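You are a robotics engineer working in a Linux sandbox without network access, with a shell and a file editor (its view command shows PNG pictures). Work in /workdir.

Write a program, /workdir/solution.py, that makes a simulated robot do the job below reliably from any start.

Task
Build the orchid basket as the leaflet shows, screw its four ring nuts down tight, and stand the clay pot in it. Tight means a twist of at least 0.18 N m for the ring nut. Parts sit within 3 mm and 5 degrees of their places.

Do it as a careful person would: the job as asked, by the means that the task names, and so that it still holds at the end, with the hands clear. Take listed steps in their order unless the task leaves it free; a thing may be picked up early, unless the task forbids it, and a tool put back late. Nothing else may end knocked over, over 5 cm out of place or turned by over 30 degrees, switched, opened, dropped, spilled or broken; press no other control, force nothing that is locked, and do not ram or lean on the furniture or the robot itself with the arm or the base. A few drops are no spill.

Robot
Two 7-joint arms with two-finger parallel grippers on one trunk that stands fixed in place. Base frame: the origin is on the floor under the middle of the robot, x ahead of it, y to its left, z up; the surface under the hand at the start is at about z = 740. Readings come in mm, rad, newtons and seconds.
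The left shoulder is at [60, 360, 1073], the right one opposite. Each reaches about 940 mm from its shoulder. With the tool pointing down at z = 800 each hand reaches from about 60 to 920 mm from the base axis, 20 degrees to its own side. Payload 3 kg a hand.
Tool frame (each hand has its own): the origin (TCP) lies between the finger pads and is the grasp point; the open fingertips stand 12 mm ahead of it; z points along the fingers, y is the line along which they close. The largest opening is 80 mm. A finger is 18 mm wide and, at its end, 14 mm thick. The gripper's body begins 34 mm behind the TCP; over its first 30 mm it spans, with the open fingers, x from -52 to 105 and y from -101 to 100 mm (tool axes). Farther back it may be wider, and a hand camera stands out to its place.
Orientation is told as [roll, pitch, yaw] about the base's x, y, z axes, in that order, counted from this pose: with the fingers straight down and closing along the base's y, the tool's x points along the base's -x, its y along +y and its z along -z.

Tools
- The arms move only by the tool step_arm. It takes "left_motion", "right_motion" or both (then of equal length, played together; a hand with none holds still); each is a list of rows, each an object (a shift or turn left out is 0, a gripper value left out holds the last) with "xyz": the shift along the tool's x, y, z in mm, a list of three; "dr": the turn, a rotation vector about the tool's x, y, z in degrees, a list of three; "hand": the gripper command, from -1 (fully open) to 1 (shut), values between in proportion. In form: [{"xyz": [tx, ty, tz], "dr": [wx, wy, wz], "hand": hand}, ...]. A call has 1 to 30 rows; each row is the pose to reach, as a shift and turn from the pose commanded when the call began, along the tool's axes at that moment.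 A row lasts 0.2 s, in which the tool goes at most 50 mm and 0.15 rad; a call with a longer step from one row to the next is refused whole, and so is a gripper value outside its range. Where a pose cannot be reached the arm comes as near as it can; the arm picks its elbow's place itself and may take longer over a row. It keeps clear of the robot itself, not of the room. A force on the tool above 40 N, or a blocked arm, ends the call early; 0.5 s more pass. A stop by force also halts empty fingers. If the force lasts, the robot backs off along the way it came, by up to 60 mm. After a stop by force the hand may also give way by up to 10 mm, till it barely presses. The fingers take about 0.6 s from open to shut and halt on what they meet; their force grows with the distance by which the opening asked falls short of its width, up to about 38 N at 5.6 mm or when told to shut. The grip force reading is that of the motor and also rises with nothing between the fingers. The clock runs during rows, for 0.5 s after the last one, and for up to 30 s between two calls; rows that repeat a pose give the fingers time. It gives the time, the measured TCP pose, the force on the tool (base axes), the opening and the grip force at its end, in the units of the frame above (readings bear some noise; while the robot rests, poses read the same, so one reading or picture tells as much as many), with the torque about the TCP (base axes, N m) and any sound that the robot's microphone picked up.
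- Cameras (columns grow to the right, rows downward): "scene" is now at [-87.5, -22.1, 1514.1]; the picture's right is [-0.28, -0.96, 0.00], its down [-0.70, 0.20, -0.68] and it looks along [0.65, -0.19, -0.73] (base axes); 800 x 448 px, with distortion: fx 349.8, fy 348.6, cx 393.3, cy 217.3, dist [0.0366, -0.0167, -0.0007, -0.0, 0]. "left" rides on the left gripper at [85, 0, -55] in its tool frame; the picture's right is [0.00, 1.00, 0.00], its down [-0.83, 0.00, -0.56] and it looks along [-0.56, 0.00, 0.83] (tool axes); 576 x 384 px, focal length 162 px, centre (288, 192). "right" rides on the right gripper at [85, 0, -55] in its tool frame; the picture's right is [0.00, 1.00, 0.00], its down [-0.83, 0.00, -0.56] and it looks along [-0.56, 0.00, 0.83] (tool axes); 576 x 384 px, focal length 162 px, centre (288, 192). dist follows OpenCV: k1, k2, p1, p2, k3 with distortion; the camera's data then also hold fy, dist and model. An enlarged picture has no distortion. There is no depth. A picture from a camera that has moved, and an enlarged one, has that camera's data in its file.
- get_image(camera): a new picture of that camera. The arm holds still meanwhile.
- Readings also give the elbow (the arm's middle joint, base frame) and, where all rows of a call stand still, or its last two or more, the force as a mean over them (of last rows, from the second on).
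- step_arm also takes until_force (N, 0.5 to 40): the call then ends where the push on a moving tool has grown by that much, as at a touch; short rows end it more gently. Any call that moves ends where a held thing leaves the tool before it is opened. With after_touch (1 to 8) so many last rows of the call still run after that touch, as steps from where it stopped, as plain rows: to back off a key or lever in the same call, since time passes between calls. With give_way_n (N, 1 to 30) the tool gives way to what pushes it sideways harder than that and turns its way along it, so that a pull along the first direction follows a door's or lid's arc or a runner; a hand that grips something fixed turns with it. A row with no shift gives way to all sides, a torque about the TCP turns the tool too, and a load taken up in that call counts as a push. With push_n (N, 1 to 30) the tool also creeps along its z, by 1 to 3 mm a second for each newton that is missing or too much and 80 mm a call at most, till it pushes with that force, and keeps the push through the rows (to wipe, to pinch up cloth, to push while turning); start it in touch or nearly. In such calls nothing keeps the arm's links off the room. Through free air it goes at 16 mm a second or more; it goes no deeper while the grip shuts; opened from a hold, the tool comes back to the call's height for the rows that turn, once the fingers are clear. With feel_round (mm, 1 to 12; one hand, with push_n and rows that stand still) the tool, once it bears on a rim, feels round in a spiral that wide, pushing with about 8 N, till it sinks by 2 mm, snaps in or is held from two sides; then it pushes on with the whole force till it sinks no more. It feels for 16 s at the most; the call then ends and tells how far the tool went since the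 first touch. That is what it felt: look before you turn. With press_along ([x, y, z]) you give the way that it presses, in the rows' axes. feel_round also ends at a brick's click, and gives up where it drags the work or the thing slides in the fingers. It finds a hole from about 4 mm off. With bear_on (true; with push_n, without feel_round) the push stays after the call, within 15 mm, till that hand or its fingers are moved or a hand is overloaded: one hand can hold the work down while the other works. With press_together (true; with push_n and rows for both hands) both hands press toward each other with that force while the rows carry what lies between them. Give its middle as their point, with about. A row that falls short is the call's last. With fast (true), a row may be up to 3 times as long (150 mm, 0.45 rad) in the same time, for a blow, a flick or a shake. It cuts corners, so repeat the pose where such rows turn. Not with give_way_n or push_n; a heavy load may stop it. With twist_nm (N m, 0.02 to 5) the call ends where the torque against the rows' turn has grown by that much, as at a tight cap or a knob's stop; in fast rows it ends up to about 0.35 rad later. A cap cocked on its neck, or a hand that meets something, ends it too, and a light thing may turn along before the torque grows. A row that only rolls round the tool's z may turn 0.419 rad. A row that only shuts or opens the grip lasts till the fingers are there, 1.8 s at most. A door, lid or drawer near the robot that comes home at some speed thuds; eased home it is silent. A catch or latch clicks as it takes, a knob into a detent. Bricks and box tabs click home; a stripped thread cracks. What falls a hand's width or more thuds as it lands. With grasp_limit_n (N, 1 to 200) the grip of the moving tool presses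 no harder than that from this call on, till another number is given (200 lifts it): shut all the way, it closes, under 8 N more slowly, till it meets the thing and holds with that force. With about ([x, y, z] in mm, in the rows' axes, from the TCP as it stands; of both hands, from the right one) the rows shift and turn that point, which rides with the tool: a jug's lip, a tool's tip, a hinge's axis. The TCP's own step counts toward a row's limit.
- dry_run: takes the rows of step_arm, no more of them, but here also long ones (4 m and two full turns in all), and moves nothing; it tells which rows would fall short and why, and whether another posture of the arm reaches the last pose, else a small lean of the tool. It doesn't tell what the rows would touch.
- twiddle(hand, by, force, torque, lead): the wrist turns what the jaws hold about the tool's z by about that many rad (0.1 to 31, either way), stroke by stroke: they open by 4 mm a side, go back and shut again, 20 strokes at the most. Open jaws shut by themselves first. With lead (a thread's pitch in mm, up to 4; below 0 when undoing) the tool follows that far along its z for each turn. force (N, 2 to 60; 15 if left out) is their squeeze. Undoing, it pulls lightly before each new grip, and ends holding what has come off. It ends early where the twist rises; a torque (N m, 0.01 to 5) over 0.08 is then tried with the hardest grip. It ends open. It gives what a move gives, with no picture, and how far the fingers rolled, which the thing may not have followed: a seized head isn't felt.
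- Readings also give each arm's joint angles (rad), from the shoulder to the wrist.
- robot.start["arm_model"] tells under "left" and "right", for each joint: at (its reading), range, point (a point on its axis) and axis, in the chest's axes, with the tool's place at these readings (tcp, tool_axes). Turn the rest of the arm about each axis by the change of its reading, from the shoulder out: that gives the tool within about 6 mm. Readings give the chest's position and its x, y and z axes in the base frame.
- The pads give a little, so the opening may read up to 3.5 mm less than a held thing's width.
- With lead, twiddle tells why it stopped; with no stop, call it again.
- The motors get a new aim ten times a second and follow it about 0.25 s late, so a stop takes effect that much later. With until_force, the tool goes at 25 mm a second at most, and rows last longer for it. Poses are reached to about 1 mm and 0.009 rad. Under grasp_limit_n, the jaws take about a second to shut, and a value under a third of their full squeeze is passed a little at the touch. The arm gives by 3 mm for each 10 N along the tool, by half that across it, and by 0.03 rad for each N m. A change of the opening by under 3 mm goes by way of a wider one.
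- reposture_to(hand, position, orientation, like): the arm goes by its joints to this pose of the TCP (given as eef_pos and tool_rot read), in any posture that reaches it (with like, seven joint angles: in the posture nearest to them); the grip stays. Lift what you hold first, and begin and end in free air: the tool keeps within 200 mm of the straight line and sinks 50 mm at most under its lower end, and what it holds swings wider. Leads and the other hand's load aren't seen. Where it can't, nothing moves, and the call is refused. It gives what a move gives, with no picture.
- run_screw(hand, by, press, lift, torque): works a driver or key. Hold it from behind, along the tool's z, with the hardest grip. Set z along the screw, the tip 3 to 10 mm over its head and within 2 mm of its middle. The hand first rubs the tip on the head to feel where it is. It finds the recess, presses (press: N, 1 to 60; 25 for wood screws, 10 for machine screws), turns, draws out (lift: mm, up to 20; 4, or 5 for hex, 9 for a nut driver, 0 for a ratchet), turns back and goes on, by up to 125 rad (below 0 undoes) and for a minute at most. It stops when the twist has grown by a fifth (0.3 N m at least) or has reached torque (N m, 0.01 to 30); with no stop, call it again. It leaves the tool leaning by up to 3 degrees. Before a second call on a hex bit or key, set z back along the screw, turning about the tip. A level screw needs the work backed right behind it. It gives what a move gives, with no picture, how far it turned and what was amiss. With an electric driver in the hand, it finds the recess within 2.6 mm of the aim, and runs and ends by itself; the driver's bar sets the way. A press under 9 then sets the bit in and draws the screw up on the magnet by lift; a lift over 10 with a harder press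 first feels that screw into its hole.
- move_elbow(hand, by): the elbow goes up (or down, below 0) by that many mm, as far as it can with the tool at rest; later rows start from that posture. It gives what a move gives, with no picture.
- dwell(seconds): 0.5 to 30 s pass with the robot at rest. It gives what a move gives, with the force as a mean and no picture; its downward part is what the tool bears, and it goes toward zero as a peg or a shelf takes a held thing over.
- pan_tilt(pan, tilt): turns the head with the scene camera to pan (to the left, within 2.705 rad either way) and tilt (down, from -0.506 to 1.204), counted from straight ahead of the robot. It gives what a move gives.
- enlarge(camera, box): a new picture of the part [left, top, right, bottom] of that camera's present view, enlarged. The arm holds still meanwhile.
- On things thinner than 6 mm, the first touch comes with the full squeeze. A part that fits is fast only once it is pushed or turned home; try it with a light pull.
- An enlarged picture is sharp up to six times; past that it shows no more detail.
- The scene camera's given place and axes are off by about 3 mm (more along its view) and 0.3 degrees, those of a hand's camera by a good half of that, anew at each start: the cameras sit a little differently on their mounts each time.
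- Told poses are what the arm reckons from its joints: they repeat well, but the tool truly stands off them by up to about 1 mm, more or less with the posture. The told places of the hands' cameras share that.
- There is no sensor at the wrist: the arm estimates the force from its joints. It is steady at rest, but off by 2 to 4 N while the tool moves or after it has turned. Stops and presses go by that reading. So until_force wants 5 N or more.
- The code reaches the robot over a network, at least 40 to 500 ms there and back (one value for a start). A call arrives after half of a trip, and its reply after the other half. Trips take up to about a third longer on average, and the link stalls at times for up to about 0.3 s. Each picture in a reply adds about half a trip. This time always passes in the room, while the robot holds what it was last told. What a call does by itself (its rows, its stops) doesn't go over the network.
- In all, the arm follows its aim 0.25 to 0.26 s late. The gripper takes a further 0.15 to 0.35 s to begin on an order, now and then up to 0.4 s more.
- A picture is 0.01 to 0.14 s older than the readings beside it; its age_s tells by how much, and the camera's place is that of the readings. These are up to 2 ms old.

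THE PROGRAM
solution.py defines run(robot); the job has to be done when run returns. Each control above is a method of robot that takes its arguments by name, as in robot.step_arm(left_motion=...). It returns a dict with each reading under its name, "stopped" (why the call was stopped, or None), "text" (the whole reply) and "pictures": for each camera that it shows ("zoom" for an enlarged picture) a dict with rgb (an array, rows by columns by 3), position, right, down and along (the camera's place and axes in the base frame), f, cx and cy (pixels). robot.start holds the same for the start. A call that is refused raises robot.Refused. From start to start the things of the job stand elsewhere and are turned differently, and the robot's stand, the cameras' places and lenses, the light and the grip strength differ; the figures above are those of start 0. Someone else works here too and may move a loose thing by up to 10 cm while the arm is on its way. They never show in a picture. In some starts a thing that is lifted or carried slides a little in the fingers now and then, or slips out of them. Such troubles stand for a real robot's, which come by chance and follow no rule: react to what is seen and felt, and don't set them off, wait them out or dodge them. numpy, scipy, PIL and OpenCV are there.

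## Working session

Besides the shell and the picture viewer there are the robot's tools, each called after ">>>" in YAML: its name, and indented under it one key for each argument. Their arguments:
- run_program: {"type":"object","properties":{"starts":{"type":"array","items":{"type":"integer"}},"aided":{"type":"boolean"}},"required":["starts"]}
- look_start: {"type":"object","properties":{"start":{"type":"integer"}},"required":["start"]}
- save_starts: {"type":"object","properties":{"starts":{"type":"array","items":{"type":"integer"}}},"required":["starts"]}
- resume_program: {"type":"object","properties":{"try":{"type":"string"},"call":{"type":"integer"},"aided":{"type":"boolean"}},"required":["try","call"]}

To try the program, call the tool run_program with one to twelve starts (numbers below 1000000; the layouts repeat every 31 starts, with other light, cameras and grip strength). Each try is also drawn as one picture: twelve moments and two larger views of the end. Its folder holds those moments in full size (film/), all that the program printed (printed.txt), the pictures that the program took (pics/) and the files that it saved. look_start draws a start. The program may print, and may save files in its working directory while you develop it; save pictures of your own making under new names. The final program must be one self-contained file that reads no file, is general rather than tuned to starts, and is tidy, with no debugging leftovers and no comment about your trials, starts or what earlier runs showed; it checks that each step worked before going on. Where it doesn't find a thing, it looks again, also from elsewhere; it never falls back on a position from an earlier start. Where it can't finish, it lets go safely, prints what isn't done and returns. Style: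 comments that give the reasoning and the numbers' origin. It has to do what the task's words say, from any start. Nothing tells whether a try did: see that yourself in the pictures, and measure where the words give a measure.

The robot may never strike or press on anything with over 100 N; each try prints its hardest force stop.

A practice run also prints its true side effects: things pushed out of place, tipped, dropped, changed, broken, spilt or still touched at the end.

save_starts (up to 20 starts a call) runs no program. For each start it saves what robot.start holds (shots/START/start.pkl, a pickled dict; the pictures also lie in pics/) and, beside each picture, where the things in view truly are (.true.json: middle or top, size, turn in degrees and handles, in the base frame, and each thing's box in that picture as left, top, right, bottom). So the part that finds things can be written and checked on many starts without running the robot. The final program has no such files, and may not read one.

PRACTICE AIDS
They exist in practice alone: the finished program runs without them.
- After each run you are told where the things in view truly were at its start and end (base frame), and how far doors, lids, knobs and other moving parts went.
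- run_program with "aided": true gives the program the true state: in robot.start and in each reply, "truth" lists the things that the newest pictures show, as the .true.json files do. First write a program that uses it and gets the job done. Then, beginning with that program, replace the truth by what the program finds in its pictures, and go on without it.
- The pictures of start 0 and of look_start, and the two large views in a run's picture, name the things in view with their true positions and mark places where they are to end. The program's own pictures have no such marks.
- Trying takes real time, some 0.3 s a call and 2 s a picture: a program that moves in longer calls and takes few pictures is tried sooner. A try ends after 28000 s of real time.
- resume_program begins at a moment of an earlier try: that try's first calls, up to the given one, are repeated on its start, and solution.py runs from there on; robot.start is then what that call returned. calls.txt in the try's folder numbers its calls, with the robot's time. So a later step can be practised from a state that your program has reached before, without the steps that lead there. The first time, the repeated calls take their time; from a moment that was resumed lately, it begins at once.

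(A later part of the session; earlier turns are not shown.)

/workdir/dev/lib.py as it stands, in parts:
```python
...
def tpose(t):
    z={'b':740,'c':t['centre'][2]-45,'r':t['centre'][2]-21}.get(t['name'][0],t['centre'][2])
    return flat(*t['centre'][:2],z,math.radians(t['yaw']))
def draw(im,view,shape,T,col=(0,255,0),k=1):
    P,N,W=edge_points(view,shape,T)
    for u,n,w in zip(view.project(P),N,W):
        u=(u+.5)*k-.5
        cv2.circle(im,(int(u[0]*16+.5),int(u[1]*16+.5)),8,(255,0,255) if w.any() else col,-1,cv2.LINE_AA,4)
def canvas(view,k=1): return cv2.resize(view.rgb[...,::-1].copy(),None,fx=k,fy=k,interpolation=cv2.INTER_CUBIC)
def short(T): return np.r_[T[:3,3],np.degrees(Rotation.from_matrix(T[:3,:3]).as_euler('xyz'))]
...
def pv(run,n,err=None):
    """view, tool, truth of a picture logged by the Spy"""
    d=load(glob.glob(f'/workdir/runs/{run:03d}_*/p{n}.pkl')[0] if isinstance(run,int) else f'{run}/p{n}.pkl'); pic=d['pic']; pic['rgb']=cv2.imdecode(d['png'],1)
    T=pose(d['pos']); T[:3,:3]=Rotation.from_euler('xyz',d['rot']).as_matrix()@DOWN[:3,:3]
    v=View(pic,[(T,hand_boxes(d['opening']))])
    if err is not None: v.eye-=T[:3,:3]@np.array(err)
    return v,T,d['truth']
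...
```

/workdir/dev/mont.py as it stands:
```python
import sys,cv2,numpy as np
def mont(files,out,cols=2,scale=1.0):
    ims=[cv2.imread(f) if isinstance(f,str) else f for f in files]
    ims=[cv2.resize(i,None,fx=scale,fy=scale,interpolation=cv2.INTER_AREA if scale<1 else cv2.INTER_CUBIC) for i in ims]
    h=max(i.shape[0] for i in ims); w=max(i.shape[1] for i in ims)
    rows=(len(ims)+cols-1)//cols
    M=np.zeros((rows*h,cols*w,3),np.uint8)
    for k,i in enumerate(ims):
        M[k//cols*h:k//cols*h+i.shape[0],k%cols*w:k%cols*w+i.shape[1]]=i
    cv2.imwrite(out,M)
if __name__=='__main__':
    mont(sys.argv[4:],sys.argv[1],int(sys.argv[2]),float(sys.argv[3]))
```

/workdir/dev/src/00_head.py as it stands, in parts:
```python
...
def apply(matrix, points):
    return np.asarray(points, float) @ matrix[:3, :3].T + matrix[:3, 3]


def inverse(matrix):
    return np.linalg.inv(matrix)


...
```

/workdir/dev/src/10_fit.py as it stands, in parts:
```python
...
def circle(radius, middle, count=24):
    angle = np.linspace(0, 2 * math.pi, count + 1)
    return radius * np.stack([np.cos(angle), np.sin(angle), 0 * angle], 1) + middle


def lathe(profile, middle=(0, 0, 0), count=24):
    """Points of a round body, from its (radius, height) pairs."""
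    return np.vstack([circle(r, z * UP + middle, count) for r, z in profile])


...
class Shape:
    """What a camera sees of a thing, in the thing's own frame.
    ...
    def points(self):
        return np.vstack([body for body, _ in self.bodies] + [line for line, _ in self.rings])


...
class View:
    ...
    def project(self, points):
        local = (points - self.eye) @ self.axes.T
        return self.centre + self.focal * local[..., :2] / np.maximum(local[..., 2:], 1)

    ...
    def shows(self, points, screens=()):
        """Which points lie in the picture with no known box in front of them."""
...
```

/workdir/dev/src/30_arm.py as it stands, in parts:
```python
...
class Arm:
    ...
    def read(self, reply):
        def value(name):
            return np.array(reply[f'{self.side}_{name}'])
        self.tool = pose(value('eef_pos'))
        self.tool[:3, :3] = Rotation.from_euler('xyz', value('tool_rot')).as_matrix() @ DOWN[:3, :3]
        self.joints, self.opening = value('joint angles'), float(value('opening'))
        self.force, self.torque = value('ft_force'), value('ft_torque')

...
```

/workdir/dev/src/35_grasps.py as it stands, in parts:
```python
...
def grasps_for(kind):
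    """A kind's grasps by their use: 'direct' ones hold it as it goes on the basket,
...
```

```bash
cd /workdir/runs; cat 024_start1/x.log | sed 's/  */ /g'
```

```text
still 616.5 [519.6 -22.6 864.8] [ -0.2 0. -169.4] o 5.2 g 41.1 F [-0.2, 0.8, -0.4] Tz 0.21 
push 618.1 [519.7 -22.5 864.7] [ -0.2 0. -169.4] o 5.2 g 41.2 F [-6.7, -5.3, 23.4] Tz 0.25 
r0 619.6 [520.1 -21.8 864.8] [ -0.3 0. 175.5] o 5.2 g 41.1 F [-5.1, -2.5, 23.5] Tz 0.14 
r1 621.2 [520.3 -21. 864.9] [-4.000e-01 -1.000e-01 1.603e+02] o 5.2 g 41.4 F [-5.4, -2.7, 21.6] Tz 0.02 
r2 622.8 [520.7 -20.5 864.7] [ -0.4 -0.3 145.2] o 5.2 g 40.8 F [-2.0, -1.3, 20.7] Tz 0.07 
r3 624.4 [521.2 -20. 864.6] [ -0.4 -0.5 130.3] o 5.2 g 41.2 F [-2.3, 0.7, 20.5] Tz 0.2 
r4 625.9 [521.8 -19.8 864.4] [ -0.3 -0.5 115.4] o 5.2 g 40.5 F [1.2, 2.4, 17.8] Tz 0.21 
r5 627.5 [522.4 -19.6 864.4] [ -0.2 -0.5 100.6] o 5.2 g 40.8 F [1.4, 4.0, 17.4] Tz 0.17 
r6 629.1 [522.9 -19.8 864.4] [-0.2 -0.6 85.5] o 5.2 g 41.4 F [5.3, 4.9, 15.7] Tz 0.16 
r7 630.6 [523.4 -20. 864.3] [-0.2 -0.6 70.6] o 5.2 g 41.0 F [4.5, 3.3, 17.2] Tz 0.05 
r8 632.2 [523.8 -20.4 864.2] [ 0. -0.7 55.2] o 5.2 g 41.1 F [8.1, 2.4, 16.9] Tz 0.27 
r9 633.8 [524.1 -21.4 864.2] [ 0.1 -0.7 40.5] o 5.2 g 40.8 F [9.3, 3.4, 17.3] Tz 0.12 
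r10 635.3 [524.4 -21.8 864.2] [ 0.3 -0.7 25.5] o 5.2 g 40.8 F [8.3, 0.4, 17.1] Tz 0.08 
r11 636.9 [524.4 -22.1 864.1] [ 0.4 -0.6 10.5] o 5.2 g 40.9 F [8.9, 1.2, 20.4] Tz 0.15 
unpush 638.5 [519.9 -23. 864.2] [ 0.3 -0.2 10.5] o 5.2 g 40.7 F [5.3, -0.4, 4.7] Tz 0.15 
open 639.6 [520. -22.9 864.2] [ 0.4 0.3 10.5] o 44.2 g 0.0 F [3.8, 0.8, 3.4] Tz 0.12 
still 641.0 [520. -23. 864.2] [ 0.4 0.3 10.5] o 44.2 g 0.1 F [3.8, 1.2, 3.5] Tz 0.13 
ret 644.9 [519.9 -23. 864.2] [-1.000e-01 -3.000e-01 -1.695e+02] o 5.2 g 41.0 F [1.8, 0.4, -0.6] Tz 0.16 
still 646.3 [519.8 -23. 864.2] [-1.000e-01 -3.000e-01 -1.695e+02] o 5.2 g 40.8 F [2.1, 0.6, -0.5] Tz 0.17 
push 647.8 [520. -22.9 864. ] [ 0.000e+00 1.000e-01 -1.695e+02] o 5.2 g 40.2 F [-5.1, -4.9, 23.1] Tz 0.18 
r0 649.4 [520.2 -23.4 864. ] [-1.000e-01 1.000e-01 1.754e+02] o 5.2 g 41.3 F [-5.8, -8.3, 21.1] Tz 0.31 
r1 651.0 [520. -23.6 864. ] [-1.000e-01 1.000e-01 1.602e+02] o 5.2 g 40.8 F [-4.1, -6.7, 21.2] Tz 0.35 
r2 652.5 [520.2 -23.7 863.9] [ 0. 0. 145.3] o 5.2 g 41.6 F [-4.8, -7.8, 20.6] Tz 0.25 
r3 654.1 [520.1 -23.8 863.9] [-1.000e-01 1.000e-01 1.305e+02] o 5.2 g 41.7 F [-6.8, -8.2, 21.8] Tz 0.3 
r4 655.7 [520.2 -23.3 863.8] [-1.000e-01 0.000e+00 1.152e+02] o 5.2 g 41.1 F [-3.4, -9.6, 20.2] Tz 0.26 
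r5 657.2 [519.9 -23.2 863.8] [ 0.000e+00 -1.000e-01 1.003e+02] o 5.2 g 40.8 F [-4.8, -6.2, 21.6] Tz 0.23 
r6 658.8 [519.9 -22.6 863.6] [ 0.1 0. 85.5] o 5.2 g 41.1 F [-1.9, -6.3, 19.9] Tz 0.17 
r7 660.4 [519.4 -22.4 863.5] [ 0.1 0. 70.3] o 5.2 g 41.1 F [-5.4, -4.9, 21.5] Tz 0.1 
r8 662.0 [519.2 -22. 863.5] [ 0.1 0. 55.5] o 5.2 g 40.9 F [-3.5, -6.5, 20.8] Tz -0.02 
r9 663.5 [519. -21.3 863.1] [ 0.1 0. 40.3] o 5.2 g 40.9 F [-6.2, -3.0, 22.5] Tz 0.13 
r10 665.1 [518.8 -20.8 863.1] [ 0.3 0. 25.7] o 5.2 g 41.0 F [-4.2, -1.5, 20.8] Tz 0.1 
r11 666.7 [519. -20.3 863.3] [ 0.4 0. 10.4] o 5.2 g 41.0 F [-3.6, 1.5, 21.2] Tz 0.03 
unpush 669.0 [520.5 -22.3 863.6] [ 0.3 0. 10.3] o 5.2 g 41.1 F [4.0, 2.3, 4.1] Tz 0.02 
open 670.9 [520.2 -22.5 863.9] [ 0.3 0. 10.3] o 44.2 g 0.0 F [4.2, 1.4, 3.1] Tz 0.04 
still 672.3 [520.2 -22.5 863.9] [ 0.3 0. 10.3] o 44.2 g 0.0 F [4.1, 1.7, 2.7] Tz 0.06 
ret 675.6 [519.7 -22.7 863.8] [-1.000e-01 0.000e+00 -1.699e+02] o 5.2 g 40.0 F [2.2, -0.3, -0.7] Tz 0.21 
still 677.0 [519.6 -22.7 863.8] [-1.000e-01 0.000e+00 -1.699e+02] o 5.2 g 40.8 F [2.3, -0.7, -0.6] Tz 0.2 
push 678.6 [519.7 -22.6 863.7] [-1.000e-01 0.000e+00 -1.699e+02] o 5.2 g 41.2 F [-4.1, -6.2, 23.5] Tz 0.24 
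r0 680.2 [519.8 -21.9 863.4] [ -0.2 0. 175.4] o 5.2 g 40.8 F [-4.0, -3.4, 22.4] Tz 0.03 
r1 681.7 [520. -20.9 863.5] [-4.000e-01 -1.000e-01 1.606e+02] o 5.2 g 41.1 F [-4.0, -3.2, 21.8] Tz 0.14 
r2 683.3 [520.6 -20.4 863.3] [ -0.3 -0.2 145.4] o 5.2 g 40.7 F [-1.3, 0.8, 17.8] Tz 0.07 
r3 684.9 [521.1 -19.9 863.2] [ -0.3 -0.3 130.3] o 5.2 g 41.3 F [-2.1, 1.9, 18.2] Tz 0.22 
r4 686.4 [521.5 -19.4 863.4] [ -0.3 -0.4 115.6] o 5.2 g 40.9 F [1.8, 3.5, 18.5] Tz 0.07 
r5 688.0 [522.3 -19.3 863.2] [ -0.3 -0.6 100.5] o 5.2 g 40.8 F [1.5, 2.8, 17.3] Tz 0.09 
r6 689.6 [523. -19.6 863.4] [-0.3 -0.6 85.4] o 5.2 g 41.4 F [5.0, 2.3, 17.4] Tz 0.02 
r7 691.1 [523.5 -20. 863.3] [-0.3 -0.7 70.4] o 5.2 g 40.9 F [7.6, 2.7, 17.3] Tz 0.05 
r8 692.7 [523.9 -20.4 863.3] [-0.2 -0.7 55.4] o 5.2 g 40.5 F [8.1, 1.7, 16.8] Tz 0.1 
r9 694.3 [524.4 -20.7 863.2] [ 0. -0.6 40.6] o 5.2 g 41.5 F [7.1, 2.0, 17.4] Tz 0.16 
r10 695.9 [524.1 -21.4 863. ] [ 0.1 -0.6 25.6] o 5.2 g 41.0 F [9.6, 0.8, 18.7] Tz 0.19 
r11 697.5 [524. -22.3 862.8] [ 0.3 -0.6 10.5] o 5.2 g 41.1 F [11.2, 1.1, 18.3] Tz 0.17 
unpush 699.1 [519.4 -22.3 863.1] [ 0.3 -0.3 10.6] o 5.2 g 41.5 F [2.4, 4.3, 4.0] Tz 0.12 
open 700.4 [519.6 -22.3 863.1] [ 0.4 0.2 10.1] o 44.2 g 0.0 F [3.5, 2.3, 3.4] Tz 0.15 
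still 701.8 [519.5 -22.3 863.1] [ 0.4 0.2 10.1] o 44.2 g 0.0 F [3.5, 2.4, 3.1] Tz 0.14 
ret 705.4 [519.8 -22.7 863.8] [ 0.000e+00 -1.000e-01 -1.698e+02] o 5.2 g 41.2 F [0.6, -0.9, 0.4] Tz 0.11 
```

```bash
cd /workdir/runs && tail -3 024_start1/calls.txt | cut -c1-200; awk '$1>=288 && $1<=308' 023_start1/calls.log | cut -c1-135| sed 's/  */ /g'; cat > /workdir/solution.py <<'E'
import math, numpy as np
def run(robot):
    f=open('x.log','w')
    def S(tag,rows,**k):
        r=robot.step_arm(right_motion=rows,**k)
        print(tag,*np.round(r['right_eef_pos'],1),round(math.degrees(r['right_tool_rot'][2]),1),'o',r['right_opening'],'g',r['right_grasp_force'],'F',*r['right_ft_force'],'Tz',r['right_ft_torque'][2],(r['stopped'] or '')[:60],file=f,flush=True)
        return r
    def roll(a): return [{'dr':[0,0,a]}]*4
    tot=0
    for lim,rise in ((14,1.0),(22,1.0),(200,0.7)):
        S('open',[{'hand':0.5}]); o=S(f'grip {lim}',[{'hand':1}],grasp_limit_n=lim)['right_opening']
        S('push',[{'xyz':[0,0,10]}]*4); n=0
        while tot<215:
            r=S('r',roll(7)); tot+=7; n+=1
            if r['right_opening']>o+rise or (lim>14 and n>=6): break
        for k in range(3): S('back',roll(-5)); tot-=5
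        S('unpush',[{'xyz':[0,0,-10]}]*4)
        t=robot.get_image(camera='right')['truth']; print([(x['name'][0],x['centre'],x['yaw']) for x in t if 'basket' in x['name'] or x['centre'][2]>850],file=f)
E
```

```text
381 701.8 s step_arm
382 705.4 s step_arm
383 705.5 s get_image
288 528.8 step r 1 [ 547.3 -107.5 767. ] [-0.1 0.2 60.4] o 5.2 F [-0.4 0. 0.5] Tz 0.16 
289 530.1 step r 3 [ 547.1 -107.7 889.8] [ 0.1 0.2 60.4] o 5.2 F [ 0.6 -0.3 -1.4] Tz 0.07 
290 533.9 step r 16 [522.3 -22.1 904.9] [ 0.2 0.2 -170.5] o 5.2 F [-1.3 -0.9 -1.2] Tz 0.06 
291 enlarge r [17, 51, 374, 289]
292 535.3 step r 1 [520.4 -21.2 877.8] [ 0.4 5.4 -170.4] o 5.2 F [-1.5 -1. 0. ] Tz 0.19 
293 536.0 step r 1 [520.4 -22.8 877.7] [ 0.4 5.3 -170.5] o 5.2 F [-1.1 0. -1.4] Tz 0.17 
294 537.3 step r 1 {'un': 6} [520.5 -22.5 870.7] [ 0.4 5.4 -170.4] o 5.2 F [-0.1 -0.2 -1.2] Tz -0.17 stopped in row 1 (right hand)
295 542.7 step r 24 {'pu': 5} [521.7 -22.2 868.4] [0.5 5.5 9.3] o 5.2 F [ 1.7 -1.3 5.9] Tz -0.19 
296 544.1 step r 1 [520.6 -21.3 867.2] [0.5 5.5 9.3] o 44.2 F [3.5 0.7 3.7] Tz -0.14 
297 544.9 step r 1 [520.6 -21.6 911.5] [0.5 5.4 9.3] o 44.2 F [3.1 0.7 2.9] Tz -0.31 
298 550.1 step r 23 [521.7 -21.3 906. ] [ 0.3 -0.1 -169.8] o 80.0 F [-0.6 -1.2 -0.2] Tz -0.12 
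299 enlarge r [18, 48, 375, 286]
300 enlarge r [206, 156, 380, 272]
301 552.4 step r 1 [520.4 -22.3 905.8] [ 0.3 -0.1 -171. ] o 44.0 F [-0.5 -0.9 -2. ] Tz -0.23 
302 553.2 step r 1 [520.4 -22.5 904.5] [ -0.2 0. -171.5] o 44.0 F [-0.8 -0.8 -0.4] Tz -0.2 
303 555.2 step r 1 {'un': 8.0} [519.9 -21.9 868.7] [ -0.2 0. -171.5] o 44.0 F [0.4 0.4 0.3] Tz 0.21 
304 556.5 step r 1 [519.9 -22. 868.8] [ -0.2 0. -171.5] o 5.2 F [ 1.5 -0.6 0.2] Tz 0.24 
305 559.3 step r 11 [520.4 -22.1 868.4] [ 0.3 0.1 10.3] o 5.2 F [3.7 0.2 3.8] Tz 0.18 
306 560.7 step r 1 [520.4 -22.1 868.4] [ 0.3 0.1 10.3] o 44.2 F [3.9 1.2 3.4] Tz 0.2 
307 563.9 step r 9 [520.1 -22.1 868.9] [ -0.2 -0.1 -169.7] o 5.2 F [ 1.2 -0.4 0.2] Tz 0.07 
308 566.6 step r 11 [519.7 -22.3 868.4] [ 0.2 -0.1 10.3] o 5.2 F [3.8 0.8 3. ] Tz -0.01 
```

>>> resume_program:
  try: "024_start1"
  call: 382
  aided: true

```text
start 1: the program ran to its end; ended at 769 s after 45 calls; force stops 0; side effects: orchid nut is still touched; picture: runs/025_start1/film.png
truly, at the start (base frame, mm): basket floor middle [768.0, -137.0, 792.0], turned 157.0 degrees; dark slat middle [465.0, 129.0, 748.0], turned -73.0 degrees; dark slat middle [588.0, 115.0, 748.0], turned -64.0 degrees; pale slat middle [607.0, -351.0, 748.0], turned -158.0 degrees; pale slat middle [660.0, 5.0, 748.0], turned 6.0 degrees; dark slat middle [680.0, 196.0, 748.0], turned 97.0 degrees; dark slat middle [755.0, 119.0, 748.0], turned -83.0 degrees; pale slat middle [726.0, -345.0, 748.0], turned -90.0 degrees; pale slat middle [772.0, -370.0, 748.0], turned -88.0 degrees; dark slat middle [838.0, 63.0, 748.0], turned -81.0 degrees; dark slat middle [884.0, 228.0, 748.0], turned -33.0 degrees; clay pot middle [871.0, -421.0, 785.0], turned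 119.0 degrees; ring nut middle [575.0, -193.0, 761.0], turned -39.0 degrees; ring nut middle [548.0, -108.0, 761.0], turned 44.0 degrees; ring nut middle [453.0, -256.0, 761.0], turned 79.0 degrees; ring nut middle [509.0, 12.0, 761.0], turned -57.0 degrees
truly, at the end (base frame, mm): basket floor middle [543.0, 69.0, 792.0], turned 121.0 degrees; dark slat middle [577.0, 12.0, 764.0], turned -149.0 degrees; dark slat middle [510.0, 126.0, 764.0], turned -149.0 degrees; pale slat middle [487.0, 35.0, 780.0], turned -59.0 degrees; pale slat middle [600.0, 102.0, 780.0], turned -59.0 degrees; dark slat middle [510.0, 126.0, 796.0], turned 31.0 degrees; dark slat middle [577.0, 12.0, 796.0], turned -149.0 degrees; pale slat middle [600.0, 102.0, 812.0], turned -59.0 degrees; pale slat middle [487.0, 35.0, 812.0], turned 121.0 degrees; dark slat middle [510.0, 126.0, 828.0], turned -149.0 degrees; dark slat middle [577.0, 12.0, 828.0], turned -150.0 degrees; clay pot middle [871.0, -421.0, 785.0], turned 119.0 degrees; ring nut middle [575.0, -193.0, 761.0], turned -39.0 degrees; ring nut middle [520.0, -21.0, 857.0], turned 88.0 degrees; ring nut middle [453.0, -256.0, 761.0], turned 79.0 degrees; ring nut middle [405.0, -148.0, 761.0], turned -12.0 degrees
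```

```bash
cd /workdir/runs; cat 025_start1/x.log | sed 's/  */ /g'
```

```text
open 519.7 -22.5 863.7 -169.8 o 20.2 g 0.0 F 0.3 -0.7 -0.2 Tz 0.11 
grip 14 519.7 -22.5 863.7 -169.7 o 5.8 g 13.3 F 0.2 0.6 -0.8 Tz 0.06 
push 520.7 -22.5 859.8 -169.7 o 5.8 g 13.6 F 0.8 -2.5 14.4 Tz 0.13 
r 520.8 -22.9 859.8 -176.7 o 5.8 g 13.8 F -1.1 -1.5 11.9 Tz 0.22 
r 520.9 -23.3 859.5 176.3 o 5.8 g 13.2 F -1.6 -4.7 15.1 Tz 0.3 
r 520.9 -23.7 859.5 169.2 o 5.8 g 13.6 F -0.8 -4.2 14.5 Tz 0.12 
r 520.9 -23.9 859.8 162.4 o 5.8 g 14.0 F -1.2 -4.4 14.6 Tz 0.16 
r 520.9 -24.1 859.7 155.5 o 5.8 g 14.1 F -1.5 -7.1 15.1 Tz 0.17 
r 520.9 -23.4 859.6 148.5 o 6.0 g 14.4 F -0.7 -4.7 13.4 Tz 0.38 
r 520.8 -23.7 859.6 141.9 o 6.2 g 15.6 F -1.2 -6.1 13.5 Tz 0.47 
r 520.5 -23.9 859.6 134.8 o 6.8 g 12.9 F -1.7 -4.8 14.0 Tz 0.48 
r 520.4 -23.7 859.7 127.8 o 8.2 g 13.2 F -2.1 -6.9 16.1 Tz 0.34 
back 520.4 -23.5 859.7 132.4 o 7.0 g 11.5 F -3.6 -5.7 15.1 Tz 0.34 
back 520.2 -23.2 859.7 137.4 o 5.8 g 12.2 F -3.6 -6.1 15.0 Tz 0.26 
back 520.4 -22.9 859.7 141.8 o 6.0 g 12.5 F -2.9 -2.2 12.6 Tz 0.03 
unpush 520.0 -22.3 863.3 141.9 o 5.8 g 12.1 F 0.8 0.3 -0.8 Tz 0.21 
[('b', [487.0, 67.0, 794.0], 155.0), ('r', [518.0, -20.0, 860.0], 140.0)]
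open 520.1 -22.3 863.4 142.4 o 19.8 g 0.0 F 1.8 -1.9 0.6 Tz 0.28 
grip 22 519.9 -22.4 863.4 142.3 o 5.5 g 21.2 F 2.1 -1.4 -0.2 Tz 0.04 
push 520.2 -22.2 859.9 142.1 o 5.5 g 20.5 F -3.7 -3.9 14.4 Tz 0.19 
r 520.3 -22.0 859.9 136.0 o 5.8 g 22.6 F 0.3 -1.6 13.5 Tz 0.54 
r 520.2 -21.8 859.8 128.9 o 6.2 g 24.1 F -1.0 -3.1 13.4 Tz 0.47 
r 520.8 -20.9 859.7 122.0 o 5.8 g 22.6 F 2.3 2.6 12.4 Tz 0.37 
r 521.0 -20.9 859.7 115.0 o 5.8 g 21.6 F 1.5 1.9 13.2 Tz 0.38 
r 521.3 -21.2 859.7 107.7 o 5.5 g 22.2 F 3.6 0.0 11.3 Tz 0.25 
r 521.3 -20.9 859.7 100.7 o 5.5 g 22.1 F 2.5 2.2 12.5 Tz 0.32 
back 521.0 -21.0 859.7 105.1 o 5.5 g 21.3 F -0.3 1.6 12.5 Tz -0.05 
back 521.0 -21.6 859.6 109.8 o 5.8 g 22.1 F -1.0 -1.9 13.8 Tz -0.11 
back 521.2 -21.6 859.6 114.6 o 5.8 g 22.2 F -0.1 1.0 12.2 Tz -0.08 
unpush 519.8 -22.6 862.9 115.0 o 5.5 g 21.0 F 1.5 1.5 -1.3 Tz 0.1 
[('b', [526.0, 71.0, 794.0], 131.0), ('r', [519.0, -21.0, 860.0], 114.0)]
open 520.1 -22.5 863.1 115.2 o 20.5 g 0.1 F 0.9 0.2 0.4 Tz 0.06 
grip 200 520.2 -22.6 863.1 115.0 o 5.2 g 41.0 F 1.6 -0.2 0.5 Tz -0.05 
push 520.3 -22.5 863.1 115.1 o 5.0 g 40.9 F -2.9 -5.0 22.1 Tz -0.01 
r 520.3 -22.4 863.0 109.2 o 5.2 g 41.1 F -3.3 -5.0 21.1 Tz 0.57 
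r 520.3 -22.4 862.9 102.1 o 5.2 g 41.3 F -4.6 -3.6 22.3 Tz 0.59 
r 520.2 -22.2 862.8 95.7 o 5.5 g 40.9 F -1.8 -5.7 23.2 Tz 0.79 
r 521.9 -20.6 862.8 88.0 o 5.2 g 40.7 F 1.7 0.6 18.6 Tz 0.53 
r 522.4 -20.3 862.9 80.9 o 5.0 g 40.8 F 2.7 2.4 20.6 Tz 0.44 
r 522.6 -20.5 862.9 73.5 o 5.0 g 41.2 F 4.6 1.7 18.1 Tz 0.37 
back 521.9 -20.7 862.9 77.9 o 5.0 g 40.8 F 2.8 2.8 17.3 Tz -0.13 
back 521.8 -21.1 862.6 82.8 o 5.2 g 41.1 F 1.0 -0.1 19.6 Tz 0.03 
back 521.6 -21.3 862.6 87.5 o 5.2 g 40.8 F 0.8 -1.1 19.1 Tz -0.27 
unpush 519.9 -22.6 862.8 88.0 o 5.0 g 41.3 F 0.6 -0.9 6.0 Tz -0.16 
[('b', [544.0, 69.0, 792.0], 121.0), ('r', [520.0, -21.0, 857.0], 88.0)]
```

```bash
cd /workdir/runs && tail -1 025_start1/calls.txt; cat > /workdir/solution.py <<'E'
import math, numpy as np
def run(robot):
    f=open('x.log','w')
    def S(rows,**k): return robot.step_arm(right_motion=rows,**k)
    def T():
        r=robot.dwell(seconds=1.0); return r['right_ft_torque'][2],r['right_opening'],r['right_grasp_force'],r['right_ft_force'][2],r['right_eef_pos'][2],round(math.degrees(r['right_tool_rot'][2]),1)
    for lim in (12,18,18,22):
        S([{'hand':0.5}]); o=S([{'hand':1}],grasp_limit_n=lim)['right_opening']
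        S([{'xyz':[0,0,13]}]); print(lim,'pushed',T(),file=f)
        for cyc in range(2):
            out=[]
            for k in range(4): S([{'dr':[0,0,5]}]); out.append(T()[:2])
            r=S([{'hand':1-(out[-1][1]+5)/40}],grasp_limit_n=lim); rel=T()
            S([{'dr':[0,0,-20]}]); S([{'hand':1}],grasp_limit_n=lim)
            print(out,'released',rel,'back',T(),file=f,flush=True)
        S([{'hand':0.5}]); S([{'xyz':[0,0,-13]}])
        t=robot.get_image(camera='right')['truth']; print([(x['name'][0],x['centre'],x['yaw']) for x in t if 'basket' in x['name'] or x['centre'][2]>850],file=f)
E
```

```text
427 768.9 s get_image
```

>>> resume_program:
  try: "025_start1"
  call: 427
  aided: true

```text
start 1: the program ran to its end; ended at 931 s after 132 calls; force stops 2, the hardest at 40 N; side effects: none; picture: runs/026_start1/film.png
truly, at the start (base frame, mm): basket floor middle [768.0, -137.0, 792.0], turned 157.0 degrees; dark slat middle [465.0, 129.0, 748.0], turned -73.0 degrees; dark slat middle [588.0, 115.0, 748.0], turned -64.0 degrees; pale slat middle [607.0, -351.0, 748.0], turned -158.0 degrees; pale slat middle [660.0, 5.0, 748.0], turned 6.0 degrees; dark slat middle [680.0, 196.0, 748.0], turned 97.0 degrees; dark slat middle [755.0, 119.0, 748.0], turned -83.0 degrees; pale slat middle [726.0, -345.0, 748.0], turned -90.0 degrees; pale slat middle [772.0, -370.0, 748.0], turned -88.0 degrees; dark slat middle [838.0, 63.0, 748.0], turned -81.0 degrees; dark slat middle [884.0, 228.0, 748.0], turned -33.0 degrees; clay pot middle [871.0, -421.0, 785.0], turned 119.0 degrees; ring nut middle [575.0, -193.0, 761.0], turned -39.0 degrees; ring nut middle [548.0, -108.0, 761.0], turned 44.0 degrees; ring nut middle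 [453.0, -256.0, 761.0], turned 79.0 degrees; ring nut middle [509.0, 12.0, 761.0], turned -57.0 degrees
truly, at the end (base frame, mm): basket floor middle [565.0, 69.0, 792.0], turned 107.0 degrees; dark slat middle [584.0, 6.0, 764.0], turned -162.0 degrees; dark slat middle [545.0, 132.0, 764.0], turned -162.0 degrees; pale slat middle [502.0, 49.0, 780.0], turned -73.0 degrees; pale slat middle [628.0, 89.0, 780.0], turned -73.0 degrees; dark slat middle [545.0, 132.0, 796.0], turned 18.0 degrees; dark slat middle [585.0, 6.0, 796.0], turned -163.0 degrees; pale slat middle [628.0, 89.0, 812.0], turned -73.0 degrees; pale slat middle [502.0, 49.0, 812.0], turned 107.0 degrees; dark slat middle [545.0, 132.0, 828.0], turned -162.0 degrees; dark slat middle [585.0, 6.0, 828.0], turned -163.0 degrees; clay pot middle [871.0, -421.0, 785.0], turned 119.0 degrees; ring nut middle [575.0, -193.0, 761.0], turned -39.0 degrees; ring nut middle [522.0, -13.0, 857.0], turned 88.0 degrees; ring nut middle [453.0, -256.0, 761.0], turned 79.0 degrees; ring nut middle [405.0, -148.0, 761.0], turned -12.0 degrees
```

```bash
cd /workdir/runs; cat 026_start1/x.log | sed 's/  */ /g'
```

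```text
12 pushed (0.02, 5.5, 13.8, 19.6, 859.8, 88.2)
[(0.38, 6.5), (0.5, 8.0), (0.5, 9.5), (0.39, 10.2)] released (0.14, 15.0, 0.1, 2.5, 859.8, 69.0) back (0.02, 14.5, 7.7, 17.0, 858.2, 88.2)
[(0.01, 14.5), (0.02, 14.5), (0.05, 14.5), (0.19, 14.5)] released (0.2, 20.0, 0.1, 1.1, 859.9, 69.1) back (0.19, 19.5, 9.4, 1.1, 850.7, 88.3)
[('b', [569.0, 61.0, 792.0], 104.0), ('r', [520.0, -19.0, 857.0], 69.0)]
18 pushed (-0.01, 5.5, 16.8, 3.8, 859.5, 87.9)
[(0.08, 5.5), (0.35, 5.8), (0.38, 5.8), (0.23, 5.8)] released (0.05, 10.8, 0.1, 2.4, 859.6, 67.9) back (0.2, 5.5, 18.7, 1.0, 859.6, 88.0)
[(0.27, 5.8), (0.34, 5.8), (0.34, 5.8), (0.25, 5.8)] released (0.11, 10.8, 0.1, 2.3, 859.6, 68.3) back (0.03, 5.8, 17.9, 1.0, 859.9, 87.6)
[('b', [546.0, 73.0, 792.0], 120.0), ('r', [521.0, -17.0, 857.0], 86.0)]
18 pushed (0.24, 5.8, 17.7, 12.5, 864.3, 88.2)
[(0.33, 5.8), (0.33, 6.8), (0.45, 7.5), (0.29, 6.5)] released (0.13, 11.5, 0.1, 2.0, 864.2, 68.7) back (0.0, 5.8, 16.9, 1.2, 859.9, 87.8)
[(0.31, 5.8), (0.39, 6.2), (0.28, 5.8), (0.16, 5.8)] released (0.13, 10.8, 0.0, 1.4, 859.8, 67.8) back (-0.15, 8.0, 26.9, 0.1, 859.8, 87.7)
[('b', [568.0, 68.0, 792.0], 106.0), ('r', [523.0, -14.0, 857.0], 72.0)]
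22 pushed (0.2, 5.5, 21.5, 0.8, 868.3, 87.6)
[(0.2, 5.8), (0.45, 5.5), (0.57, 5.5), (0.41, 5.5)] released (0.27, 10.5, 0.1, 0.6, 868.5, 67.9) back (0.09, 5.5, 21.4, 1.3, 868.1, 87.4)
[(0.26, 5.8), (0.39, 5.5), (0.38, 5.5), (0.22, 5.5)] released (0.14, 10.5, 0.0, 3.2, 868.5, 67.9) back (0.16, 5.5, 21.6, 3.3, 868.9, 87.7)
[('b', [565.0, 69.0, 792.0], 107.0), ('r', [522.0, -13.0, 857.0], 88.0)]
```

```bash
cd /workdir/dev && grep -h -B3 "tighten t" ../runs/023_start{1,30,3}/log.txt | grep "find_held"; grep -h "  calibrate" ../runs/023_start{1,30,3}/log.txt | grep -v None; cat >> lib.py <<'E'
def errs(run):
    import re
    l=[l for l in open(f'{run}/log.txt') if '  calibrate' in l and 'None' not in l][-1]
    v=[float(x) for x in re.findall(r'-?\d+\.\d*',l.split('calibrate')[1])]; return {'r':v[:3],'l':v[3:]}
def pvc(run,n):
    run=f'/workdir/runs/{run}'
    side=[l.split()[2] for l in open(f'{run}/calls.log') if l.split()[0]==str(n)][0]
    return pv(run,n,errs(run)[side])
E
cat > d2.py <<'E'
from lib import *
import re
ims=[]
for run in ('023_start1','023_start30','023_start3'):
    L=open(f'/workdir/runs/{run}/log.txt').read().split('\n'); i=[k for k,l in enumerate(L) if 'tighten t' in l][0]; n=int(L[i-1].split()[0])
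    v,T,tr=pvc(run,n); t=[t for t in tr if t['centre'][2]>850][0]
    H=T@inverse(grasps_for('nut')['direct'][2].hold)
    f,q=fit(v,SHAPES['nut'],H,IN_HAND['nut']); print(n,t,short(inverse(T)@f@DOWN),q,v.focal)
    u=v.project(H[:3,3]+(0,0,20)).astype(int)*4; im=canvas(v,4); draw(im,v,SHAPES['nut'],f,k=4); ims.append(im[u[1]-220:u[1]+220,u[0]-220:u[0]+220])
cv2.imwrite('/workdir/v/a.png',np.hstack(ims))
E
python d2.py
```

```text
291    find_held [-1.9 -0.5 26.6  0.4 -5.2 -1.7] q 0.80 d[ -2.5   0.  -20.7] dyaw 1.2 tilt 1
318    find_held [-1.2  0.9 28.8  0.4 -6.7 -0.7] q 0.83 d[  2.5   1.8 -23.2] dyaw 0.9 tilt 1
301    find_held [-0.5  0.2 27.7 -0.2 -1.5  0.1] q 0.72 d[  0.8   1.2 -22. ] dyaw 0.5 tilt 1
71    calibrate [array([ 1.1,  0.3, -0.8]), array([ 1.4, -1.2, -4.2])]
60    calibrate [array([-1.7,  1.3,  0.5]), array([ 0.7, -3. , -3. ])]
54    calibrate [array([-1. ,  0.8,  2.4]), array([ 2.5, -1.8, -3.2])]
291 {'name': 'ring nut', 'centre': [523.0, -22.0, 899.0], 'size': [33.0, 20.0, 42.0], 'yaw': -170.0, 'tilt': 1, 'foot_top_z': [878.0, 920.0]} [-1.86 -0.54 26.51  0.38 -5.73 -1.58] 0.8247037658949978 261.5
318 {'name': 'ring nut', 'centre': [517.0, 40.0, 900.0], 'size': [33.0, 20.0, 42.0], 'yaw': 29.0, 'tilt': 1, 'foot_top_z': [878.0, 921.0]} [-1.31  0.94 28.81  0.39 -6.54 -0.81] 0.8281784555397106 213.1
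301 {'name': 'ring nut', 'centre': [453.0, -86.0, 899.0], 'size': [33.0, 20.0, 42.0], 'yaw': -165.0, 'tilt': 1, 'foot_top_z': [878.0, 921.0]} [-0.94  0.27 27.85 -0.12 -2.51 -0.2 ] 0.738075650221246 366.0Traceback (most recent call last):
  File "/workdir/dev/d2.py", line 10, in <module>
    cv2.imwrite('/workdir/v/a.png',np.hstack(ims))
                                   ~~~~~~~~~^^^^^
    return _nx.concatenate(arrs, 1, dtype=dtype, casting=casting)
           ~~~~~~~~~~~~~~~^^^^^^^^^^^^^^^^^^^^^^^^^^^^^^^^^^^^^^^
ValueError: all the input array dimensions except for the concatenation axis must match exactly, but along dimension 0, the array at index 0 has size 440 and the array at index 1 has size 424
```

View /workdir/v/a.png

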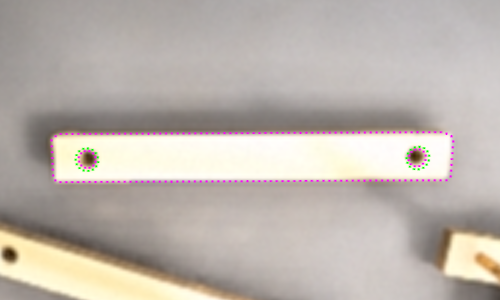

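```bash
cd /workdir/dev && cat >> lib.py <<'E'
def crop(v,P,shape=None,f=None,k=4,r=200):
    u=((v.project(np.asarray(P,float))+.5)*k).astype(int)+r; im=canvas(v,k)
    if shape is not None: draw(im,v,shape,f,k=k)
    im=cv2.copyMakeBorder(im,r,r,r,r,0); u=np.clip(u,r,np.array(im.shape[1::-1])-r); return im[u[1]-r:u[1]+r,u[0]-r:u[0]+r]
E
sed -i 's/^    u=v.project.*/    ims.append(crop(v,H[:3,3]+(0,0,20),SHAPES["nut"],f,k=int(1500\/v.focal),r=220))/' d2.py; python d2.py >/dev/null
```

```text
(no output)
```

View /workdir/v/a.png

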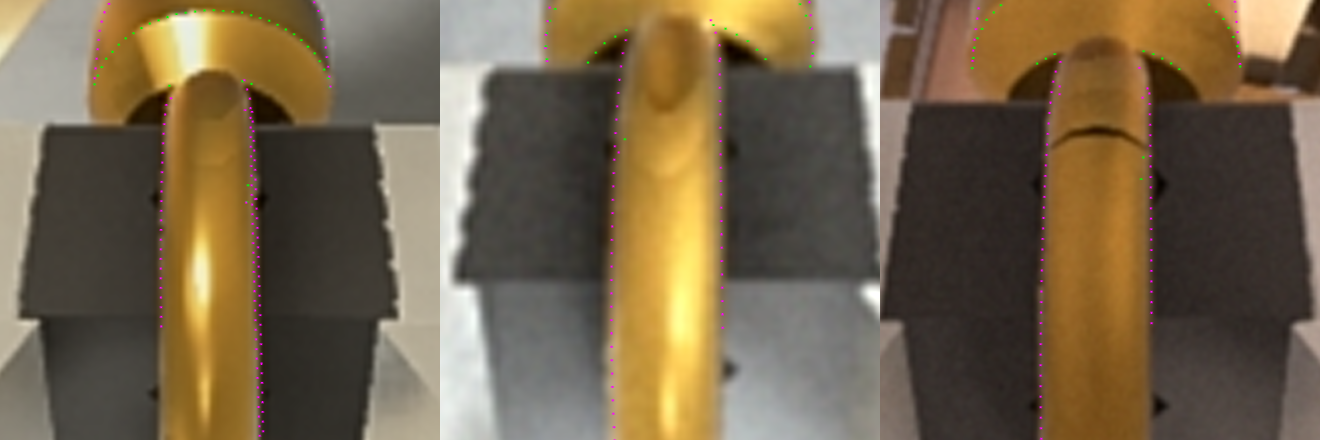

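```bash
cd /workdir/dev && export OMP_NUM_THREADS=1 OPENBLAS_NUM_THREADS=1 && cat > d4.py <<'E'
from lib import *
import re
def nut(R=12.5,r=3,zc=25.5,rb=9.8,h1=7.5,rt=7,h2=12):
    shape = Shape(); base=[(rb,0),(rb,h1),(rt,h2)]
    shape.bodies.append((lathe(base, count=32), WARM))
    shape.lines += [circle(radius, height * UP) for radius, height in base[1:]]
    ring = circle(R, (0, 0, 0), 40)[:, [0, 2, 1]] + zc * UP
    shape.rings.append((ring, r))
    shape.boxes += [((0, 0, 4), (6.5, 6.5, 4))] + [(at, (2.3, 2.6, 2.3)) for at in ring[1::2]]
    return shape
data=[]
for run in ('023_start1','023_start30','023_start3'):
    for l in open(f'/workdir/runs/{run}/calls.log'):
        w=l.split()
        if w[1]=='enlarge' and int(w[0])>75:
            v,T,tr=pvc(run,int(w[0]))
            for t in tr:
                if 'nut' in t['name'] and t['centre'][2]<770:
                    F=tpose(t); P=apply(F,SHAPES['nut'].points()); d=F[:3,3]+20*UP-v.eye
                    sc=v.focal/(d@v.axes[2]); face=abs(d@F[:3,1])/np.linalg.norm(d)
                    if v.shows(P).all() and face>.5: data.append((sc*face,run,int(w[0]),v,F))
data.sort(key=lambda d:-d[0]); data=data[:14]; print([(round(d[0],1),d[1][4:],d[2]) for d in data])
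def score(**k):
    s=nut(**k); return np.mean([fit(v,s,F,(2,2,0,0,0,.05))[1] for _,_,_,v,F in data])
p=dict(R=12.5,r=3,zc=25.5,rb=9.8,h1=7.5,rt=7,h2=12); best=score(**p); print(best)
for it in range(2):
    for k in p:
        for d in (.4,-.4):
            while True:
                q=dict(p); q[k]+=d*(.5 if k=='r' else 1); s=score(**q)
                if s>best: p,best=q,s
                else: break
    print(p,best)
ims=[crop(v,F[:3,3]+20*UP,nut(**p),fit(v,nut(**p),F,(2,2,0,0,0,.05))[0],k=4,r=170) for _,_,_,v,F in data[:4]]
cv2.imwrite('/workdir/v/a.png',np.hstack(ims))
E
python d4.py
```

```text
[(np.float64(1.3), 'start1', 356), (np.float64(1.1), 'start30', 107), (np.float64(1.1), 'start1', 300), (np.float64(1.0), 'start1', 356), (np.float64(0.9), 'start30', 124), (np.float64(0.9), 'start3', 95), (np.float64(0.9), 'start30', 294), (np.float64(0.9), 'start30', 301), (np.float64(0.9), 'start30', 77), (np.float64(0.9), 'start30', 169), (np.float64(0.9), 'start30', 149), (np.float64(0.9), 'start30', 96), (np.float64(0.8), 'start30', 252), (np.float64(0.8), 'start3', 430)]
0.8047406463535628
{'R': 12.1, 'r': 2.5999999999999996, 'zc': 25.5, 'rb': 9.4, 'h1': 6.299999999999999, 'rt': 7, 'h2': 12} 0.8757016404717968
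{'R': 12.5, 'r': 2.3999999999999995, 'zc': 25.5, 'rb': 9.4, 'h1': 6.699999999999999, 'rt': 7, 'h2': 12} 0.8877535428395715
```

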